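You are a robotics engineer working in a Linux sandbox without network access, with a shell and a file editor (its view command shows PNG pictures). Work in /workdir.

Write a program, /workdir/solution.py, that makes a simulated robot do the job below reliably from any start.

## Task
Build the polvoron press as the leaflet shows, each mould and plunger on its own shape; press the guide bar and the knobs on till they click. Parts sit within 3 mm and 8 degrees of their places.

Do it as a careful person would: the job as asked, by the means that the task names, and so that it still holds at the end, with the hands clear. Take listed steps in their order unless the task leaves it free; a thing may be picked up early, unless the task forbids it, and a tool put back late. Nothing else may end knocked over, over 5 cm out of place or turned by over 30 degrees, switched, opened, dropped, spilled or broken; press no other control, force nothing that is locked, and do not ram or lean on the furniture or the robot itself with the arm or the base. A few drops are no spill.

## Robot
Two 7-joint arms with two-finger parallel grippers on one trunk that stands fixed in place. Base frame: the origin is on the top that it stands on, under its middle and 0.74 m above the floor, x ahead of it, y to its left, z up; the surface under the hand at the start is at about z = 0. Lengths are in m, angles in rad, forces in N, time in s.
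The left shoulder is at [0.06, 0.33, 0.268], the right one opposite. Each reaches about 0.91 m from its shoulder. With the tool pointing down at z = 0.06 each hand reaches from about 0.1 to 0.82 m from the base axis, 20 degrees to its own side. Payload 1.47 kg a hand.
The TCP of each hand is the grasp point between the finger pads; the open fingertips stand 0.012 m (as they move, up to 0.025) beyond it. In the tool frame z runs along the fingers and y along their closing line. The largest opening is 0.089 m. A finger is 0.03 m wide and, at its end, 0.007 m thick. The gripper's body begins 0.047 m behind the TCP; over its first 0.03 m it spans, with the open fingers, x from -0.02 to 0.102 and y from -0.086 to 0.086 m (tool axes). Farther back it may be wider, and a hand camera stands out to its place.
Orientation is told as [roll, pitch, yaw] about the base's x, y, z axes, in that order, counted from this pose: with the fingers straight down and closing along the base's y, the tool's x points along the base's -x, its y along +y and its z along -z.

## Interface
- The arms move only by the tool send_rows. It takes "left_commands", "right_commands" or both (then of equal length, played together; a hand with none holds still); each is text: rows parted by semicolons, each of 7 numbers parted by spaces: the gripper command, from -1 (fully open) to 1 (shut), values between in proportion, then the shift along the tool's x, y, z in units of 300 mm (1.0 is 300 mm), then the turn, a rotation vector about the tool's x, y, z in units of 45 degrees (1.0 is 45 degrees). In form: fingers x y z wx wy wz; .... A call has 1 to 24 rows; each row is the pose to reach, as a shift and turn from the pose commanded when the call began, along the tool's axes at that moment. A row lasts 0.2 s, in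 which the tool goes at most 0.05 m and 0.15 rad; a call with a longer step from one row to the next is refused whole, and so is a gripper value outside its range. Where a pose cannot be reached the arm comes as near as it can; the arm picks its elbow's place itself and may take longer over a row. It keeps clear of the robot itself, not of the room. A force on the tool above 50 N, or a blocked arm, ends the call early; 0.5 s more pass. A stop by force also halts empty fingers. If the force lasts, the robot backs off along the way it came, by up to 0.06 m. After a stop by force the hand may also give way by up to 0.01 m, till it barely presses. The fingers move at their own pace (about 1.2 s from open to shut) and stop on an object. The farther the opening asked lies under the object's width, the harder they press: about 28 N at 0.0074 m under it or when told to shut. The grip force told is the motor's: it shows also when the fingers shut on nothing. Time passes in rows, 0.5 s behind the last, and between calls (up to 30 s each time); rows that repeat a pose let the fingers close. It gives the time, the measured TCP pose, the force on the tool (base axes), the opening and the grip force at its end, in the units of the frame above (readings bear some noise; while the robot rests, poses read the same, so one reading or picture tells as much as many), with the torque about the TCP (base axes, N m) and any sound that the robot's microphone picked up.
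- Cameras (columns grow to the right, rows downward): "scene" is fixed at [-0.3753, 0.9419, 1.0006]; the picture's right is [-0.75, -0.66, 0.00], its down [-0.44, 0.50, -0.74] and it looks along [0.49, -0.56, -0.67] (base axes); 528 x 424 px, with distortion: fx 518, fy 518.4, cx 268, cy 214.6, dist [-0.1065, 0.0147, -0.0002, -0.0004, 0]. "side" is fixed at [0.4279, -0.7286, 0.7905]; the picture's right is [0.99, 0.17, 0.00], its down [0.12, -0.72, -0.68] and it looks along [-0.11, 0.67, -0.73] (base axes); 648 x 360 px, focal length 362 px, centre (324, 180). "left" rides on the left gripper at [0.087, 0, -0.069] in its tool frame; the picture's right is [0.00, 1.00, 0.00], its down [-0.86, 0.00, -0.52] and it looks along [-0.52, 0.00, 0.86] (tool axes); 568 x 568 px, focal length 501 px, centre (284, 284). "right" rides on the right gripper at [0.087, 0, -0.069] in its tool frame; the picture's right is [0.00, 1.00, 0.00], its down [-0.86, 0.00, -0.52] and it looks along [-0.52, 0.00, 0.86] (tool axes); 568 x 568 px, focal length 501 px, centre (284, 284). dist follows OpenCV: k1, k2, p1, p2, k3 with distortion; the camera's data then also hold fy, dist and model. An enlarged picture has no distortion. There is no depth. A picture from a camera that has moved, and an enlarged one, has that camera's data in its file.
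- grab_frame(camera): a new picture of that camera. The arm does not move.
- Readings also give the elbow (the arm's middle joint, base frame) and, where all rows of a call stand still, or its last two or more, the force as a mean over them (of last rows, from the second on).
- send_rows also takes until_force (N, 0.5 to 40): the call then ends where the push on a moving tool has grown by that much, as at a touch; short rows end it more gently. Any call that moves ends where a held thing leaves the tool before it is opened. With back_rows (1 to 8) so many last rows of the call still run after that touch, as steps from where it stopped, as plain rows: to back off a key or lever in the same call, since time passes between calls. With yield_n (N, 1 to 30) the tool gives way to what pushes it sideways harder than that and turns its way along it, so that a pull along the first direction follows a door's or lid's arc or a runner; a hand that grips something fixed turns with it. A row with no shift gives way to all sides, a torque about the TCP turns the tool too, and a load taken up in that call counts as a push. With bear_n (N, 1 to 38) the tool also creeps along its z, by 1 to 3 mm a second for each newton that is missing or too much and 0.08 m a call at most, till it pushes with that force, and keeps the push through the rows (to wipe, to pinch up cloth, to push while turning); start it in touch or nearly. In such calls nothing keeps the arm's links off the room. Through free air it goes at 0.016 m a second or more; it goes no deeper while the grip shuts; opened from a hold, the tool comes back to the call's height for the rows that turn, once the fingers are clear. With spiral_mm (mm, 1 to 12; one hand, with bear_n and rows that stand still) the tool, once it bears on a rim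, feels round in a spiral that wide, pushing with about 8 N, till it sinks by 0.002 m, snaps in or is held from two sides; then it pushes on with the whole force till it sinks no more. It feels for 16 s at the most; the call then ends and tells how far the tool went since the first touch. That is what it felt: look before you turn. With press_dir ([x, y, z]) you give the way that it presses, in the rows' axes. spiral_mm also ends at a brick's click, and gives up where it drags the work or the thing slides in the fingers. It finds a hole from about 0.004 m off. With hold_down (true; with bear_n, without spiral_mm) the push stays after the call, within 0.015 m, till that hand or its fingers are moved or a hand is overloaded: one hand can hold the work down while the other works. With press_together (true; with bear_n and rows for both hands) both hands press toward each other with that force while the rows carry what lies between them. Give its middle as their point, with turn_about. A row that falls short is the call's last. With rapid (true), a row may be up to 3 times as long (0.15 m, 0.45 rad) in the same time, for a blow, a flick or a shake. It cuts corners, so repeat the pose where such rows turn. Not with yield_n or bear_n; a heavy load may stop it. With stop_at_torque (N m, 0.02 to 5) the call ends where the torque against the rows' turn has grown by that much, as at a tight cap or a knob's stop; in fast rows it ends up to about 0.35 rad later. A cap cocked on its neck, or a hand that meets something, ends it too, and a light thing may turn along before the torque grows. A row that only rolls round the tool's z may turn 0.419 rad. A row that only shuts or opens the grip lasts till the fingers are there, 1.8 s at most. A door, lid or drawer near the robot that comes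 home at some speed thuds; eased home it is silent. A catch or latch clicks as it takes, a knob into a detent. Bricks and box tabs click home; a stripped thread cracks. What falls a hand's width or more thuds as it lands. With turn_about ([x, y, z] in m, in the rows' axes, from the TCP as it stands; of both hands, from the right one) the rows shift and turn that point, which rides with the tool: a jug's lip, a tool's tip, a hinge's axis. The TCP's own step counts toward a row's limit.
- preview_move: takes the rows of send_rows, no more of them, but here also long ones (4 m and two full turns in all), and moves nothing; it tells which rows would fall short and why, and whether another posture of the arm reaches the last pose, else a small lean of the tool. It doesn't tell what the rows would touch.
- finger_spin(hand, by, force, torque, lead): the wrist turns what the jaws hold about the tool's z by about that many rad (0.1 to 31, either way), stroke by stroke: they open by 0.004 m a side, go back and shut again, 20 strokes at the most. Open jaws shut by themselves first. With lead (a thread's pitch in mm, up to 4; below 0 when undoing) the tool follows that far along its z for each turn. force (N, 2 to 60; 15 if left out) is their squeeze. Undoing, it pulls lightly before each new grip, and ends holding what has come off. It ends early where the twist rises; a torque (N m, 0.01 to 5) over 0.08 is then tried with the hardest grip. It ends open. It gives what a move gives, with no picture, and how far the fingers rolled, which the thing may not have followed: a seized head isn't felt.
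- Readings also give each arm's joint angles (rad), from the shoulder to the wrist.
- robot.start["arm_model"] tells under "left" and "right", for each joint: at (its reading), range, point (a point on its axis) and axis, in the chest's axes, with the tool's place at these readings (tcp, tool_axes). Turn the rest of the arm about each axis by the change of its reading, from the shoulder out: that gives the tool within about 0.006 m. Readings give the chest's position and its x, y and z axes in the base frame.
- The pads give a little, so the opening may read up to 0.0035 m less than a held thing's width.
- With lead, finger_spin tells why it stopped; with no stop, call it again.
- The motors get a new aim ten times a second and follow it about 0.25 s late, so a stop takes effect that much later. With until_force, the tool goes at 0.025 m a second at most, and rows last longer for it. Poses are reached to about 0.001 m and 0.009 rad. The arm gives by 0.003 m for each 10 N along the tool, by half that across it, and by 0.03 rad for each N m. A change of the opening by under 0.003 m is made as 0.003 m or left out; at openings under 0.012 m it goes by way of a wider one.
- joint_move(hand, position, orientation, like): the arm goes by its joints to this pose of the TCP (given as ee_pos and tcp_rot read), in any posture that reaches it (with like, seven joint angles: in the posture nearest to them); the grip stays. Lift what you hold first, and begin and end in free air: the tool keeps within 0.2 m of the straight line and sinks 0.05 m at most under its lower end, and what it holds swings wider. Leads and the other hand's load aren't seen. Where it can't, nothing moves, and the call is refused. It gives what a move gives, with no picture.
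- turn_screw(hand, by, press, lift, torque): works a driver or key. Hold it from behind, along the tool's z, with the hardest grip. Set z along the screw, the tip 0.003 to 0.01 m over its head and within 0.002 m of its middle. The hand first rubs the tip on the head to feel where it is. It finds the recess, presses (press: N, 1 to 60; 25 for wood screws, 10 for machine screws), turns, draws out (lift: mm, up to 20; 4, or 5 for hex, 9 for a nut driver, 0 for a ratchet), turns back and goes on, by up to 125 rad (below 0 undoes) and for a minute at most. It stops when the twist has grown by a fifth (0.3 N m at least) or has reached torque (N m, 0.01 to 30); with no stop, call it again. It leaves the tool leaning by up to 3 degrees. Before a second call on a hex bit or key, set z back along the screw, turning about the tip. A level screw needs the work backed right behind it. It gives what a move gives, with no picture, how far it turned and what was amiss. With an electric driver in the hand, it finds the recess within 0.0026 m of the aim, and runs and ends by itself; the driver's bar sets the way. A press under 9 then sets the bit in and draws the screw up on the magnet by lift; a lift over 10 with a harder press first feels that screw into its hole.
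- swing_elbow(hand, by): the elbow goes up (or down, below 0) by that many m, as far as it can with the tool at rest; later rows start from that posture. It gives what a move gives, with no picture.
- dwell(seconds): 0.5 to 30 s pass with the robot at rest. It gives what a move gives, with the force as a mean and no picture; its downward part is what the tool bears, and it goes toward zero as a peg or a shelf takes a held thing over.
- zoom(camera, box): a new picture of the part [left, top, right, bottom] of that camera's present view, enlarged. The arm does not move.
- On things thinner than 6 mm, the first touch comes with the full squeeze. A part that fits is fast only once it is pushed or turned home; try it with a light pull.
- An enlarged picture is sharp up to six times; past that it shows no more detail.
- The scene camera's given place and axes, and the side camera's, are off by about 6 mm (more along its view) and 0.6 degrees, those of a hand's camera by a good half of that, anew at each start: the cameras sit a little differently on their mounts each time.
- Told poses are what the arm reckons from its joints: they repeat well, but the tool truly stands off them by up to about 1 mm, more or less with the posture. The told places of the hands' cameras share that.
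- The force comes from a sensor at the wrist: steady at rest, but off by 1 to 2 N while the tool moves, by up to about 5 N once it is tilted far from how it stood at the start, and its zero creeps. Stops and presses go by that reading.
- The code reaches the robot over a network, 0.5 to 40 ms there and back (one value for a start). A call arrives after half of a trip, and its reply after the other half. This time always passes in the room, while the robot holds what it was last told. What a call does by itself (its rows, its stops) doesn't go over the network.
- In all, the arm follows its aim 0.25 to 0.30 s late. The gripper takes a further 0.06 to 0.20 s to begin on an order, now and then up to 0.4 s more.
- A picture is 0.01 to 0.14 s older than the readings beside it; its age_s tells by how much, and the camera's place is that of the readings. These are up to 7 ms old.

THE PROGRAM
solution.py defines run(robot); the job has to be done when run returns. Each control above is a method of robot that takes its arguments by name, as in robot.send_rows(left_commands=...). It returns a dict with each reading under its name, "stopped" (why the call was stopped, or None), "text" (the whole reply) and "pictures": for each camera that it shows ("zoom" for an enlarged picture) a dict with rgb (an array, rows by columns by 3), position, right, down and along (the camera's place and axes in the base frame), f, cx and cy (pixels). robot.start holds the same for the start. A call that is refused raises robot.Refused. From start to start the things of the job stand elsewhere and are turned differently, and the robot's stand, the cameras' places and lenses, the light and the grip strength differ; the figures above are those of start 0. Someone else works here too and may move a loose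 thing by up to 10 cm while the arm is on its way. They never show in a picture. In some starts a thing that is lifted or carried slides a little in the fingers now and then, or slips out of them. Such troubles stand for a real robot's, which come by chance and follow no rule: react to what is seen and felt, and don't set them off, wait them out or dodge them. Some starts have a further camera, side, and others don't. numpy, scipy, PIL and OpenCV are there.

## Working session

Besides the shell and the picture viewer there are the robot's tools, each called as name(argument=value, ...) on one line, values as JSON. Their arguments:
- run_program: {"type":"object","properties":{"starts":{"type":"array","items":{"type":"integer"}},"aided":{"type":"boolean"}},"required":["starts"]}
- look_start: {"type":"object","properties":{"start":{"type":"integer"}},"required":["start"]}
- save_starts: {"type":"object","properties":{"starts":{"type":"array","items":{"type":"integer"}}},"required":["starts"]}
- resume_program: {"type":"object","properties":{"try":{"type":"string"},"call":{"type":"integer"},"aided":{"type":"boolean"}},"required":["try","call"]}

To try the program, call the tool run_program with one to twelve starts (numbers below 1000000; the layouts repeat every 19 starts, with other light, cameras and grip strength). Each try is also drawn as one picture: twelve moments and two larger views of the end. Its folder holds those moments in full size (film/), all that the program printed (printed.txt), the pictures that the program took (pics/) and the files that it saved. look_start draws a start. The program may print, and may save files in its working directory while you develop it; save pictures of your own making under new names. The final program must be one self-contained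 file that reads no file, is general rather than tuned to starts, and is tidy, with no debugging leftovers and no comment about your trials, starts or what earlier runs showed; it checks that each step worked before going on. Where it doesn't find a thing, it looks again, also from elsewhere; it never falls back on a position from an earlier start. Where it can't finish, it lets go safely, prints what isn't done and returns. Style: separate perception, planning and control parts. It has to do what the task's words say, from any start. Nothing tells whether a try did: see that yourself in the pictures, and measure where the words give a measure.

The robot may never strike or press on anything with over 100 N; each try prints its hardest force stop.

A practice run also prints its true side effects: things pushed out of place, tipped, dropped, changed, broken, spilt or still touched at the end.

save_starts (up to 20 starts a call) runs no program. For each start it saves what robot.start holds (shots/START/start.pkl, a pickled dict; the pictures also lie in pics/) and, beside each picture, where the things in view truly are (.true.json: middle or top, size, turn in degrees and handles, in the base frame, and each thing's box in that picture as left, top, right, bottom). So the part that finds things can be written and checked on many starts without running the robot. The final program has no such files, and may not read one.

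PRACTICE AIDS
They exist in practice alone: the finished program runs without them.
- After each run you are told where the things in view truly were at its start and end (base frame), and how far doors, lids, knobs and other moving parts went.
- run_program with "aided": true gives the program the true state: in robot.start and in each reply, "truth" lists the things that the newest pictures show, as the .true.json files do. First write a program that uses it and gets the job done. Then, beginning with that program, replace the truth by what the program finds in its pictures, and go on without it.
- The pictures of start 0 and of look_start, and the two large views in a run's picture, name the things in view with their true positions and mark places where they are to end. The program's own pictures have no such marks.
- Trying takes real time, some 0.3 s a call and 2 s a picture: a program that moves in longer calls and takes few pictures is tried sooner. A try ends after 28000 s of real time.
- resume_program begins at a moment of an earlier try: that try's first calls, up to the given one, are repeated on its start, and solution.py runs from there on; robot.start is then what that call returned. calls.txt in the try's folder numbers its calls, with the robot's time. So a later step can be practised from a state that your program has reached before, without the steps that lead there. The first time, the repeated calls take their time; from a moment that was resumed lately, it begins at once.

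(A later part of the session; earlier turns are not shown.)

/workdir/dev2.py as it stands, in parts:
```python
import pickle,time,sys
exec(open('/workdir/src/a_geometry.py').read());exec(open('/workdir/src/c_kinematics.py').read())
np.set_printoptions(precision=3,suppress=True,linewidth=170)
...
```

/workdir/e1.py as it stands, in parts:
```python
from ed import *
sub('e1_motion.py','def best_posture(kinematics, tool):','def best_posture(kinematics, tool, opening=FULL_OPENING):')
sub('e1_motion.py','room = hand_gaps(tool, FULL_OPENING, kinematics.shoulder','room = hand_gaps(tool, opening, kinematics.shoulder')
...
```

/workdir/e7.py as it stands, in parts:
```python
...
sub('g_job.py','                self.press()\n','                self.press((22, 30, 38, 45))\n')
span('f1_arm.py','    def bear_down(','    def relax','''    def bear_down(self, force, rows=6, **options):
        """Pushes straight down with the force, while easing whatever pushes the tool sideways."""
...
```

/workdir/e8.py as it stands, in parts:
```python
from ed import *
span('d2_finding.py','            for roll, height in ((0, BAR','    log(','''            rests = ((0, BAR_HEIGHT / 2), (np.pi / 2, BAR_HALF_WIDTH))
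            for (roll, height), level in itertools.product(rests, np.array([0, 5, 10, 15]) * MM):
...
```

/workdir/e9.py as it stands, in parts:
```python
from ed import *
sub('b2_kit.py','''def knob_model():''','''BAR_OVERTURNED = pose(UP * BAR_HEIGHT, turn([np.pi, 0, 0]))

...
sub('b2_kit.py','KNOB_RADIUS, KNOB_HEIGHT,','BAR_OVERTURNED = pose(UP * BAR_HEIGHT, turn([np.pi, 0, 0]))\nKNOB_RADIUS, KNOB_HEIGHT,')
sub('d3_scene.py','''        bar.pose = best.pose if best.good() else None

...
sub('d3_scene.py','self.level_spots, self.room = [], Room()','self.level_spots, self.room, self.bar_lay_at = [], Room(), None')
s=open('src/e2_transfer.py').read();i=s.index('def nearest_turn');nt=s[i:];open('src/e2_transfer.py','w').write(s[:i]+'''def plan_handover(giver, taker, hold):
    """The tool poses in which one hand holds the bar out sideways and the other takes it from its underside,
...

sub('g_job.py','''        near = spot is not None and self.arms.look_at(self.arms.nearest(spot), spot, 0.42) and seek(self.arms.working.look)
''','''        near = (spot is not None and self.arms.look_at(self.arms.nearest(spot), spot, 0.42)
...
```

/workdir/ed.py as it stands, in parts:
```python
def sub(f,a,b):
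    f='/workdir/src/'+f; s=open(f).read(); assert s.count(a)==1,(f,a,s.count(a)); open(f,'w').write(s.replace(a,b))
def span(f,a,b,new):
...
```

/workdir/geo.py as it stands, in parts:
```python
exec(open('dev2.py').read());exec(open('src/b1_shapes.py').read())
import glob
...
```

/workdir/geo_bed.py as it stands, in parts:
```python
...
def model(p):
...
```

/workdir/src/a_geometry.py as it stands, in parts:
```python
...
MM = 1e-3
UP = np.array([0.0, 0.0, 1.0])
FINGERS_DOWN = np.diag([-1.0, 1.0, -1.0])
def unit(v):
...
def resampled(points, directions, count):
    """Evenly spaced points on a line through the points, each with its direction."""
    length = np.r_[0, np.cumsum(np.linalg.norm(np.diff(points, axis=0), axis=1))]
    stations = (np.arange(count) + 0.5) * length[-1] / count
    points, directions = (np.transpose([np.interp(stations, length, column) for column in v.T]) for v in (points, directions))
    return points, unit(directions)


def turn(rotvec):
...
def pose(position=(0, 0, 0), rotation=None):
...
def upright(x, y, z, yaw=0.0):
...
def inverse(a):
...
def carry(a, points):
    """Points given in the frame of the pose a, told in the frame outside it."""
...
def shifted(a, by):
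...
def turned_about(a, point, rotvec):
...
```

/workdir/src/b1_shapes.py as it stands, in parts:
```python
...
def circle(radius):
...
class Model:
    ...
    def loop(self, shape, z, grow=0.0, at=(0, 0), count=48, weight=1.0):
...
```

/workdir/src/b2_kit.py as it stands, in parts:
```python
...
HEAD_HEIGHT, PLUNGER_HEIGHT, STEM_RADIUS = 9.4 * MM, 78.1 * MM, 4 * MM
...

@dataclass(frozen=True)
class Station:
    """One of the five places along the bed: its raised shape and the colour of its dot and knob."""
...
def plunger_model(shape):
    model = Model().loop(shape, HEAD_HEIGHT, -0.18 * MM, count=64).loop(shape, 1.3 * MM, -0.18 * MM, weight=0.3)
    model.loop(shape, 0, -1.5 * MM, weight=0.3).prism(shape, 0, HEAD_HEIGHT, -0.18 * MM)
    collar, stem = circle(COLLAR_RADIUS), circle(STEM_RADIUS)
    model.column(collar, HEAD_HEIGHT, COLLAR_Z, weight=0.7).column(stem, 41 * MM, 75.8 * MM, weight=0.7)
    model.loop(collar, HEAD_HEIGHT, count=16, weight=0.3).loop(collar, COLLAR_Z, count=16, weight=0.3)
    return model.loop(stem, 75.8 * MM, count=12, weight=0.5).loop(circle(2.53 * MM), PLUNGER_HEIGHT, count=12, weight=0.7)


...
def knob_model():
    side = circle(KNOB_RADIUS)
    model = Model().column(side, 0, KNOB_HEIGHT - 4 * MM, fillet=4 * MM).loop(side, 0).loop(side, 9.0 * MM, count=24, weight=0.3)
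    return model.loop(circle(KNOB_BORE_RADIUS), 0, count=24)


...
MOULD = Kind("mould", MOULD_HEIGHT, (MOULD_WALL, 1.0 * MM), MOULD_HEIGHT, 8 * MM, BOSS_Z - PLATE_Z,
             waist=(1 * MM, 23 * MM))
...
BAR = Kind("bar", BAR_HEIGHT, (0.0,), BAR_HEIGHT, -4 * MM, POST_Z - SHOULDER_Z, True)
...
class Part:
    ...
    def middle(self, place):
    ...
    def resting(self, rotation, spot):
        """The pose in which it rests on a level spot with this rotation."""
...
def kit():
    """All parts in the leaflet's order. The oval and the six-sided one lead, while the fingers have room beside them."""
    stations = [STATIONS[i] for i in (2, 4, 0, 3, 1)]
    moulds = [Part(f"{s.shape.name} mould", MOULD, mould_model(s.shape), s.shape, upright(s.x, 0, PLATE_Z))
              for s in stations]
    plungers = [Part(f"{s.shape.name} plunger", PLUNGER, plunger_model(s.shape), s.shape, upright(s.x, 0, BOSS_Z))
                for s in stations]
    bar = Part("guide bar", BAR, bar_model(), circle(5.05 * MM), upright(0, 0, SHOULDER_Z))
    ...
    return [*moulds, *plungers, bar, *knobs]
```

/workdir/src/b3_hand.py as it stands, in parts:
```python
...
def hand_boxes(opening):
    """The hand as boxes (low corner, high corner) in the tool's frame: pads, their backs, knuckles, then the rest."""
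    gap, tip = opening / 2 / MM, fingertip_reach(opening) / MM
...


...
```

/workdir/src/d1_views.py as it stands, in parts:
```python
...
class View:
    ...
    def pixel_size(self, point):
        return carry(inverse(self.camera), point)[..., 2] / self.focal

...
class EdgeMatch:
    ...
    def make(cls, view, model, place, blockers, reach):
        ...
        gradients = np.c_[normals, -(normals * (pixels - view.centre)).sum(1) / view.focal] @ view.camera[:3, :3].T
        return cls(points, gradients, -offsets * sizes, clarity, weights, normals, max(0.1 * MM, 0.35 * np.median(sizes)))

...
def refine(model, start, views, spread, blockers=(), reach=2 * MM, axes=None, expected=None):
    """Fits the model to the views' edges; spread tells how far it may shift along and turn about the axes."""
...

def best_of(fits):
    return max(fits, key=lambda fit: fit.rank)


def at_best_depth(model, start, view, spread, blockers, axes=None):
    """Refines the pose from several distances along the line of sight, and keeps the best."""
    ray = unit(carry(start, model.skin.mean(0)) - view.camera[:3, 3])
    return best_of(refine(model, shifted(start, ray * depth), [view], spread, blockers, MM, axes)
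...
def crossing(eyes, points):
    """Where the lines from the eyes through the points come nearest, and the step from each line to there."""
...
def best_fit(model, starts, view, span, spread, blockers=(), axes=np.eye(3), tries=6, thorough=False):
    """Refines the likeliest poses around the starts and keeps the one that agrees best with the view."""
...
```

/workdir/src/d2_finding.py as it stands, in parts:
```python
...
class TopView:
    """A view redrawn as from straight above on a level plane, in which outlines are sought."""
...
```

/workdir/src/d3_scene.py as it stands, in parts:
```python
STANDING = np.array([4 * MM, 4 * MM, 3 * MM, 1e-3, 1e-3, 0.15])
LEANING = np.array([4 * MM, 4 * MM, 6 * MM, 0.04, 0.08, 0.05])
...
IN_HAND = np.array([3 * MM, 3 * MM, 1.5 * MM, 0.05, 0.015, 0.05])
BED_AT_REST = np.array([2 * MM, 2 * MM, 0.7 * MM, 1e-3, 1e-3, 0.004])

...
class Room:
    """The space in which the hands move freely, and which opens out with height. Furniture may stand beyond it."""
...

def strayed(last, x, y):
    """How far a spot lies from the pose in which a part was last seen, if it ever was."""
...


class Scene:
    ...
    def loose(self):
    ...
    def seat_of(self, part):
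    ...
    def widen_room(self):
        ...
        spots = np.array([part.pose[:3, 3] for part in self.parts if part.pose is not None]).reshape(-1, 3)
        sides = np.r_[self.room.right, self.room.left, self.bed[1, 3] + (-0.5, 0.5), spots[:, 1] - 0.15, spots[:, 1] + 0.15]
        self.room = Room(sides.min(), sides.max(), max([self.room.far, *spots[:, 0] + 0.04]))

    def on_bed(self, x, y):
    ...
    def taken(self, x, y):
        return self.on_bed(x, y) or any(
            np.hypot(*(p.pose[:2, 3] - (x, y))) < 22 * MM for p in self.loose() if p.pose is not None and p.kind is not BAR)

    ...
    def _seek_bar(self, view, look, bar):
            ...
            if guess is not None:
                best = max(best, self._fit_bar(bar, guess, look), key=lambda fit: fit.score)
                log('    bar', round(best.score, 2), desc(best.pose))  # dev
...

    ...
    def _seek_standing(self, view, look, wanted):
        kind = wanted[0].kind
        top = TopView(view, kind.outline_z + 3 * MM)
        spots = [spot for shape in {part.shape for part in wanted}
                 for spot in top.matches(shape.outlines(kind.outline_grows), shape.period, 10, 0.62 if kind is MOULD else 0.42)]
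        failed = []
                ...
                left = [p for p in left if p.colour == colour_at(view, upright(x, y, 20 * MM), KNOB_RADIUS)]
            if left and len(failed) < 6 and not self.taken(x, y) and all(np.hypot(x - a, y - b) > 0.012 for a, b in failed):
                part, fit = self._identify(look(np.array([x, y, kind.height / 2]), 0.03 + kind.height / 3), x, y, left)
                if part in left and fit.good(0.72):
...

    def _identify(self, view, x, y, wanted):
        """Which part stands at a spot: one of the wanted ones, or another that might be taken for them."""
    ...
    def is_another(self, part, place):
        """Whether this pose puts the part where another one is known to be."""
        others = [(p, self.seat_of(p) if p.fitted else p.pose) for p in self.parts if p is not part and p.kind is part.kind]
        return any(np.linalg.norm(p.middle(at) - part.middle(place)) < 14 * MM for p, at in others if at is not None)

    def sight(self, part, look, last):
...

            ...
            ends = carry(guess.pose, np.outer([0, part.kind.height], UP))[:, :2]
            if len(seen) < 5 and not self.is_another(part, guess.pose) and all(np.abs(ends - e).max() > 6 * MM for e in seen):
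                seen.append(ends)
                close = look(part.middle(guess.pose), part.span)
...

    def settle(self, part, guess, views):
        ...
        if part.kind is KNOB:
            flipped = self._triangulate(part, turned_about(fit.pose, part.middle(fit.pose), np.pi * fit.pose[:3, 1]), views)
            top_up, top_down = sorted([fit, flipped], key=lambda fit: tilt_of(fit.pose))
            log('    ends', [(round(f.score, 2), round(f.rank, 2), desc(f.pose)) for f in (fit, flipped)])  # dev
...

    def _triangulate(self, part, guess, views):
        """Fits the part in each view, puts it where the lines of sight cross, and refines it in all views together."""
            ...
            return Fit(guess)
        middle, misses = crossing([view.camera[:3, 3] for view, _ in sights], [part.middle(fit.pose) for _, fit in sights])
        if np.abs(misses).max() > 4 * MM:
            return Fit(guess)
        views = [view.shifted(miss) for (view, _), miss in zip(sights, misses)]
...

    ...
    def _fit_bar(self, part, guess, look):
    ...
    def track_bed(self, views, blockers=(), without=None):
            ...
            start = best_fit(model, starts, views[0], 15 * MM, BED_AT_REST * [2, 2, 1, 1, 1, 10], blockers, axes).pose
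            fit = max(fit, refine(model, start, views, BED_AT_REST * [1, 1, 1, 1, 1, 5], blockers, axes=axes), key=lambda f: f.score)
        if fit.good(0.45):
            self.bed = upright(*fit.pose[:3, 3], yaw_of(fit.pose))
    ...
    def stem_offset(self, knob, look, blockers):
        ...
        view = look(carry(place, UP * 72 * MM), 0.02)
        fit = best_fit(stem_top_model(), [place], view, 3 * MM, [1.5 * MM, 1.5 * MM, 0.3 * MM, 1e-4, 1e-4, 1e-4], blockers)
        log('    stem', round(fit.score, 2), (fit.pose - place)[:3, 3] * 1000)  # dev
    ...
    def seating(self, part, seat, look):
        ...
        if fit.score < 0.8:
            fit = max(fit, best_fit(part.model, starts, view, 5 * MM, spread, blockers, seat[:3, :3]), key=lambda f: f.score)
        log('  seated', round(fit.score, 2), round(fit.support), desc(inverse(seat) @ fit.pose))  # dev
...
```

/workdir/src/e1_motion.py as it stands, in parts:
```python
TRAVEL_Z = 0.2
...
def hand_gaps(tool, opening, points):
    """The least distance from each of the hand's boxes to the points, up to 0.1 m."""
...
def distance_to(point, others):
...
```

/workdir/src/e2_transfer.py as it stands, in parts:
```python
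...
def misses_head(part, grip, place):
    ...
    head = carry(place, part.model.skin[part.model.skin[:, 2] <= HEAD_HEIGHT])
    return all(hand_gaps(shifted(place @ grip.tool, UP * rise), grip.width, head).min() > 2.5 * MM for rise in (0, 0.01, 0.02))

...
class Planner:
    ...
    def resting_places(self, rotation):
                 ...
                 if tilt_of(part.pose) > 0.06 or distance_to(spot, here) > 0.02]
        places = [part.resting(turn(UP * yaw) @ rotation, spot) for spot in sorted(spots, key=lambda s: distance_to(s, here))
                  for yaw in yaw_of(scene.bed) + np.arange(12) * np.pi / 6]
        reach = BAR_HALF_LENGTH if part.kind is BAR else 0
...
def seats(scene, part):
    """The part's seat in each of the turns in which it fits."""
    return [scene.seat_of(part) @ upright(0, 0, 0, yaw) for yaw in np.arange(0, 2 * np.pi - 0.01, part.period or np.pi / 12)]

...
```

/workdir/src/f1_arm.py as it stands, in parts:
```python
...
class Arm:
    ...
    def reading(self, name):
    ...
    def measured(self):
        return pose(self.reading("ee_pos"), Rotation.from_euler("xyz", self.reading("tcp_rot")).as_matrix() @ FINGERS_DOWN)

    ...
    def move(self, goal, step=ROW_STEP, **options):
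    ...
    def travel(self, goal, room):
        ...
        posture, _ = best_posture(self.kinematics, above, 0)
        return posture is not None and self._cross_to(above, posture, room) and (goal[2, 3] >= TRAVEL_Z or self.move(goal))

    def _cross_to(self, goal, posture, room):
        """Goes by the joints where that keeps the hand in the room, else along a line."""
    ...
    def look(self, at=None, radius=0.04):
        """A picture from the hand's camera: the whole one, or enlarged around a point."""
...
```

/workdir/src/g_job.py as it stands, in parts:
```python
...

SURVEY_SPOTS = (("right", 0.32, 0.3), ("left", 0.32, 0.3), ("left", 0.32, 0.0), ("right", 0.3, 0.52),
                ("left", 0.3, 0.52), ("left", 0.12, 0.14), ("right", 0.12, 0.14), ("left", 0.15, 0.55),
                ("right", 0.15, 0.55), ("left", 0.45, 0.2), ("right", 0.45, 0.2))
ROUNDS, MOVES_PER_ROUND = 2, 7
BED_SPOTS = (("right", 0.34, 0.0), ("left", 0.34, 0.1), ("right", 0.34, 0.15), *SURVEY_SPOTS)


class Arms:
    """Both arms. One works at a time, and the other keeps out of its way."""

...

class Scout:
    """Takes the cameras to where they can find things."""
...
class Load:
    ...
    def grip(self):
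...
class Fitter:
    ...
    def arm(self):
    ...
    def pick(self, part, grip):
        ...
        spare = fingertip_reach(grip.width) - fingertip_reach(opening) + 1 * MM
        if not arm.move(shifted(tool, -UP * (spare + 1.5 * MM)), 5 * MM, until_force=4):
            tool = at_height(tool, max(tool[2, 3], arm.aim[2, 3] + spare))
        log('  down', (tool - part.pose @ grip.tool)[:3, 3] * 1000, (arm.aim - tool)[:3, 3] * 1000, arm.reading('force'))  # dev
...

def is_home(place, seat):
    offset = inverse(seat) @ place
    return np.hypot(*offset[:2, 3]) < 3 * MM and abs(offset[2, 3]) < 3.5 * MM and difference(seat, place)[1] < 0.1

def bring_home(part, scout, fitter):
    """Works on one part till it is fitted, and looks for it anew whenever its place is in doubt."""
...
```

```bash
cd /workdir; cat > tidy1.py <<'E'
from ed import *
def head(f, text):
    f='/workdir/src/'+f; s=open(f).read()
    bar='# '+'='*110
    open(f,'w').write(f"{bar}\n"+''.join(f"# {l}\n" for l in text.split('\n'))+f"{bar}\n\n"+('\n' if s.startswith(('@','def','class')) else '')+s)
def minor(f, text):
    f='/workdir/src/'+f; s=open(f).read()
    open(f,'w').write(f"# ---- {text} ".ljust(112,'-')+"\n\n"+('\n' if s.startswith(('@','def','class')) else '')+s)
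s=open('src/a_geometry.py').read().replace('# '+'='*86,'# '+'='*110); open('src/a_geometry.py','w').write(s)
sub('a_geometry.py','''    points, directions = (np.transpose([np.interp(stations, length, column) for column in v.T]) for v in (points, directions))
    return points, unit(directions)''','''    table = np.transpose([np.interp(stations, length, column) for column in np.c_[points, directions].T])
    points, directions = np.hsplit(table, 2)
    return points, unit(directions)''')
sub('b2_kit.py','''    return model.loop(stem, 75.8 * MM, count=12, weight=0.5).loop(circle(2.53 * MM), PLUNGER_HEIGHT, count=12, weight=0.7)''',
'''    model.loop(stem, 75.8 * MM, count=12, weight=0.5)
    return model.loop(circle(2.53 * MM), PLUNGER_HEIGHT, count=12, weight=0.7)''')
sub('b2_kit.py','''fillet=4 * MM).loop(side, 0).loop(side, 9.0 * MM, count=24, weight=0.3)
    return model.loop(circle''','''fillet=4 * MM).loop(side, 0)
    return model.loop(side, 9.0 * MM, count=24, weight=0.3).loop(circle''')
sub('b2_kit.py','''"""All parts in the leaflet's order. The oval and the six-sided one lead, while the fingers have room beside them."""''',
'''"""All parts, step by step. Within a step, those lead that need the most room for the fingers beside them."""''')
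sub('d1_views.py','''        return cls(points, gradients, -offsets * sizes, clarity, weights, normals, max(0.1 * MM, 0.35 * np.median(sizes)))''',
'''        noise = max(0.1 * MM, 0.35 * np.median(sizes))
        return cls(points, gradients, -offsets * sizes, clarity, weights, normals, noise)''')
sub('d1_views.py','return carry(inverse(self.camera), point)[..., 2] / self.focal','return np.maximum(carry(inverse(self.camera), point)[..., 2], 0.02) / self.focal')
sub('d1_views.py','''def best_of(fits):
    return max(fits, key=lambda fit: fit.rank)
''','''def best_of(fits):
    return max(fits, key=lambda fit: fit.rank)


def most_agreeing(*fits):
    return max(fits, key=lambda fit: fit.score)
''')
sub('d3_scene.py','''        sides = np.r_[self.room.right, self.room.left, self.bed[1, 3] + (-0.5, 0.5), spots[:, 1] - 0.15, spots[:, 1] + 0.15]
''','''        sides = [self.room.right, self.room.left, *self.bed[1, 3] + (-0.5, 0.5),
                 *spots[:, 1] - 0.15, *spots[:, 1] + 0.15]
''')
sub('d3_scene.py','Room(sides.min(), sides.max(),','Room(min(sides), max(sides),')
sub('d3_scene.py','''        return self.on_bed(x, y) or any(
            np.hypot(*(p.pose[:2, 3] - (x, y))) < 22 * MM for p in self.loose() if p.pose is not None and p.kind is not BAR)''',
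'''        known = [part.pose for part in self.loose() if part.pose is not None and part.kind is not BAR]
        return self.on_bed(x, y) or any(strayed(place, x, y) < 22 * MM for place in known)''')
sub('d3_scene.py','''        top = TopView(view, kind.outline_z + 3 * MM)
''','''        top, least = TopView(view, kind.outline_z + 3 * MM), 0.62 if kind is MOULD else 0.42
''')
sub('d3_scene.py','shape.period, 10, 0.62 if kind is MOULD else 0.42)]','shape.period, 10, least)]')
sub('d3_scene.py','''            if left and len(failed) < 6 and not self.taken(x, y) and all(np.hypot(x - a, y - b) > 0.012 for a, b in failed):
                part, fit = self._identify(look(np.array([x, y, kind.height / 2]), 0.03 + kind.height / 3), x, y, left)''',
'''            untried = len(failed) < 6 and all(np.hypot(x - a, y - b) > 0.012 for a, b in failed)
            if left and untried and not self.taken(x, y):
                part, fit = self._identify(look(np.array([x, y, kind.height / 2]), 0.03 + kind.height / 3), x, y, left)''')
sub('d3_scene.py','''        others = [(p, self.seat_of(p) if p.fitted else p.pose) for p in self.parts if p is not part and p.kind is part.kind]
        return any(np.linalg.norm(p.middle(at) - part.middle(place)) < 14 * MM for p, at in others if at is not None)''',
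'''        others = [self.seat_of(other) if other.fitted else other.pose
                  for other in self.parts if other is not part and other.kind is part.kind]
        return any(np.linalg.norm(part.middle(at) - part.middle(place)) < 14 * MM for at in others if at is not None)''')
sub('d3_scene.py','''            if len(seen) < 5 and not self.is_another(part, guess.pose) and all(np.abs(ends - e).max() > 6 * MM for e in seen):
''','''            unseen = len(seen) < 5 and all(np.abs(ends - others).max() > 6 * MM for others in seen)
            if unseen and not self.is_another(part, guess.pose):
''')
sub('d3_scene.py','''            flipped = self._triangulate(part, turned_about(fit.pose, part.middle(fit.pose), np.pi * fit.pose[:3, 1]), views)
''','''            overturned = turned_about(fit.pose, part.middle(fit.pose), np.pi * fit.pose[:3, 1])
            flipped = self._triangulate(part, overturned, views)
''')
sub('d3_scene.py','''        middle, misses = crossing([view.camera[:3, 3] for view, _ in sights], [part.middle(fit.pose) for _, fit in sights])
''','''        middle, misses = crossing([view.camera[:3, 3] for view, _ in sights],
                                  [part.middle(fit.pose) for _, fit in sights])
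''')
sub('d3_scene.py','''            fit = max(fit, refine(model, start, views, BED_AT_REST * [1, 1, 1, 1, 1, 5], blockers, axes=axes), key=lambda f: f.score)
''','''            fit = most_agreeing(fit, refine(model, start, views, BED_AT_REST * [1, 1, 1, 1, 1, 5], blockers, axes=axes))
''')
sub('d3_scene.py','view, 3 * MM, [1.5 * MM, 1.5 * MM, 0.3 * MM, 1e-4, 1e-4, 1e-4], blockers)','view, 3 * MM, STEM_PLAY, blockers)')
sub('d3_scene.py','''BED_AT_REST = np''','''STEM_PLAY = np.array([1.5 * MM, 1.5 * MM, 0.3 * MM, 1e-4, 1e-4, 1e-4])
BED_AT_REST = np''')
sub('d3_scene.py','''STANDING = np''','''# How far a fitted pose may shift along, and turn about, three axes from where it is expected.
STANDING = np''')
sub('d3_scene.py','fit = max(fit, best_fit(part.model, starts, view, 5 * MM, spread, blockers, seat[:3, :3]), key=lambda f: f.score)','fit = most_agreeing(fit, best_fit(part.model, starts, view, 5 * MM, spread, blockers, seat[:3, :3]))')
sub('d3_scene.py','best = max(best, self._fit_bar(bar, guess, look), key=lambda fit: fit.score)','best = most_agreeing(best, self._fit_bar(bar, guess, look))')
sub('e2_transfer.py','''    return all(hand_gaps(shifted(place @ grip.tool, UP * rise), grip.width, head).min() > 2.5 * MM for rise in (0, 0.01, 0.02))''',
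'''    tools = [shifted(place @ grip.tool, UP * rise) for rise in (0, 0.01, 0.02)]
    return all(hand_gaps(tool, grip.width, head).min() > 2.5 * MM for tool in tools)''')
sub('e2_transfer.py','''        places = [part.resting(turn(UP * yaw) @ rotation, spot) for spot in sorted(spots, key=lambda s: distance_to(s, here))
                  for yaw''','''        spots.sort(key=lambda spot: distance_to(spot, here))
        places = [part.resting(turn(UP * yaw) @ rotation, spot)
                  for spot in spots for yaw''')
sub('e2_transfer.py','''    return [scene.seat_of(part) @ upright(0, 0, 0, yaw) for yaw in np.arange(0, 2 * np.pi - 0.01, part.period or np.pi / 12)]''',
'''    yaws = np.arange(0, 2 * np.pi - 0.01, part.period or np.pi / 12)
    return [scene.seat_of(part) @ upright(0, 0, 0, yaw) for yaw in yaws]''')
sub('f1_arm.py','''        return pose(self.reading("ee_pos"), Rotation.from_euler("xyz", self.reading("tcp_rot")).as_matrix() @ FINGERS_DOWN)''',
'''        rotation = Rotation.from_euler("xyz", self.reading("tcp_rot")).as_matrix()
        return pose(self.reading("ee_pos"), rotation @ FINGERS_DOWN)''')
sub('f1_arm.py','''        return posture is not None and self._cross_to(above, posture, room) and (goal[2, 3] >= TRAVEL_Z or self.move(goal))''',
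'''        crossed = posture is not None and self._cross_to(above, posture, room)
        return crossed and (goal[2, 3] >= TRAVEL_Z or self.move(goal))''')
# gentler last millimetres when feeling down beside a part
sub('g_job.py','''        if not arm.move(shifted(tool, -UP * (spare + 1.5 * MM)), 5 * MM, until_force=4):
''','''        lowest = shifted(tool, -UP * (spare + 1.5 * MM))
        if not (arm.move(shifted(lowest, UP * 3 * MM), 5 * MM, until_force=4) and arm.move(lowest, MM, until_force=4)):
''')
minor('b1_shapes.py','Forms'); head('b1_shapes.py','Models of the kit and of the hand.')
minor('b2_kit.py','The kit'); minor('b3_hand.py','The hand')
minor('d1_views.py','Fitting models to the edges in a picture'); head('d1_views.py','Perception: pictures in, poses out. Nothing here moves the robot.')
minor('d2_finding.py','Finding things'); minor('d3_scene.py','The scene')
minor('e0_kinematics.py','Postures'); head('e0_kinematics.py','Planning: postures, paths, grips and places. Nothing here moves the robot.')
minor('e1_motion.py','Paths and places to look from or wait at'); minor('e2_transfer.py','Grips and transfers')
minor('f1_arm.py','One arm'); head('f1_arm.py','Control: all that moves the robot, and checks what came of it.')
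s=open('src/g_job.py').read()
i=s.index('def is_home'); j=s.index('def bring_home')
is_home=s[i:j]; s=s[:i]+s[j:]
a=s.index('SURVEY_SPOTS = '); b=s.index('class Arms'); c=s.index('class Scout'); d=s.index('@dataclass\nclass Load'); e=s.index('def bring_home')
open('src/f2_arms.py','w').write(s[b:c].rstrip()+'\n'); minor('f2_arms.py','Both arms')
spots=s[a:b].replace('ROUNDS, MOVES_PER_ROUND = 2, 7\n','')
open('src/f3_scout.py','w').write("# Where to look: the arm, how far ahead, and how far out to that arm's own side.\n"+spots+s[c:d].rstrip()+'\n'); minor('f3_scout.py','Looking for things')
open('src/f4_fitter.py','w').write(s[:a]+s[d:e].rstrip()+'\n'); minor('f4_fitter.py','Fitting a part')
open('src/g_job.py','w').write('ROUNDS, MOVES_PER_ROUND = 2, 7\n\n\n'+s[e:]); head('g_job.py','The job.')
sub('d3_scene.py','def strayed(',is_home.replace('def is_home(place, seat):\n','def is_home(place, seat):\n')+'def strayed(')
E
python3 tidy1.py && ./build.sh final && python3 names.py; awk 'length>120' solution.py; wc solution.py; grep -n -E "\b(log|snap|desc|experiment)\(" solution.py | grep -v np.log; grep -n -A5 "^# ==.*=$" solution.py | sed -n 8,22p | cut -c1-80
```

```text
undefined []
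unused ['_', 'run']
  2344  14019 116705 solution.py
21-
--
117:# ==========================================================================
118-# Models of the kit and of the hand.
119:# ==========================================================================
120-
121-# ---- Forms ---------------------------------------------------------------
122-
123-
124-@dataclass(frozen=True)
--
458:# ==========================================================================
459-# Perception: pictures in, poses out. Nothing here moves the robot.
460:# ==========================================================================
461-
```

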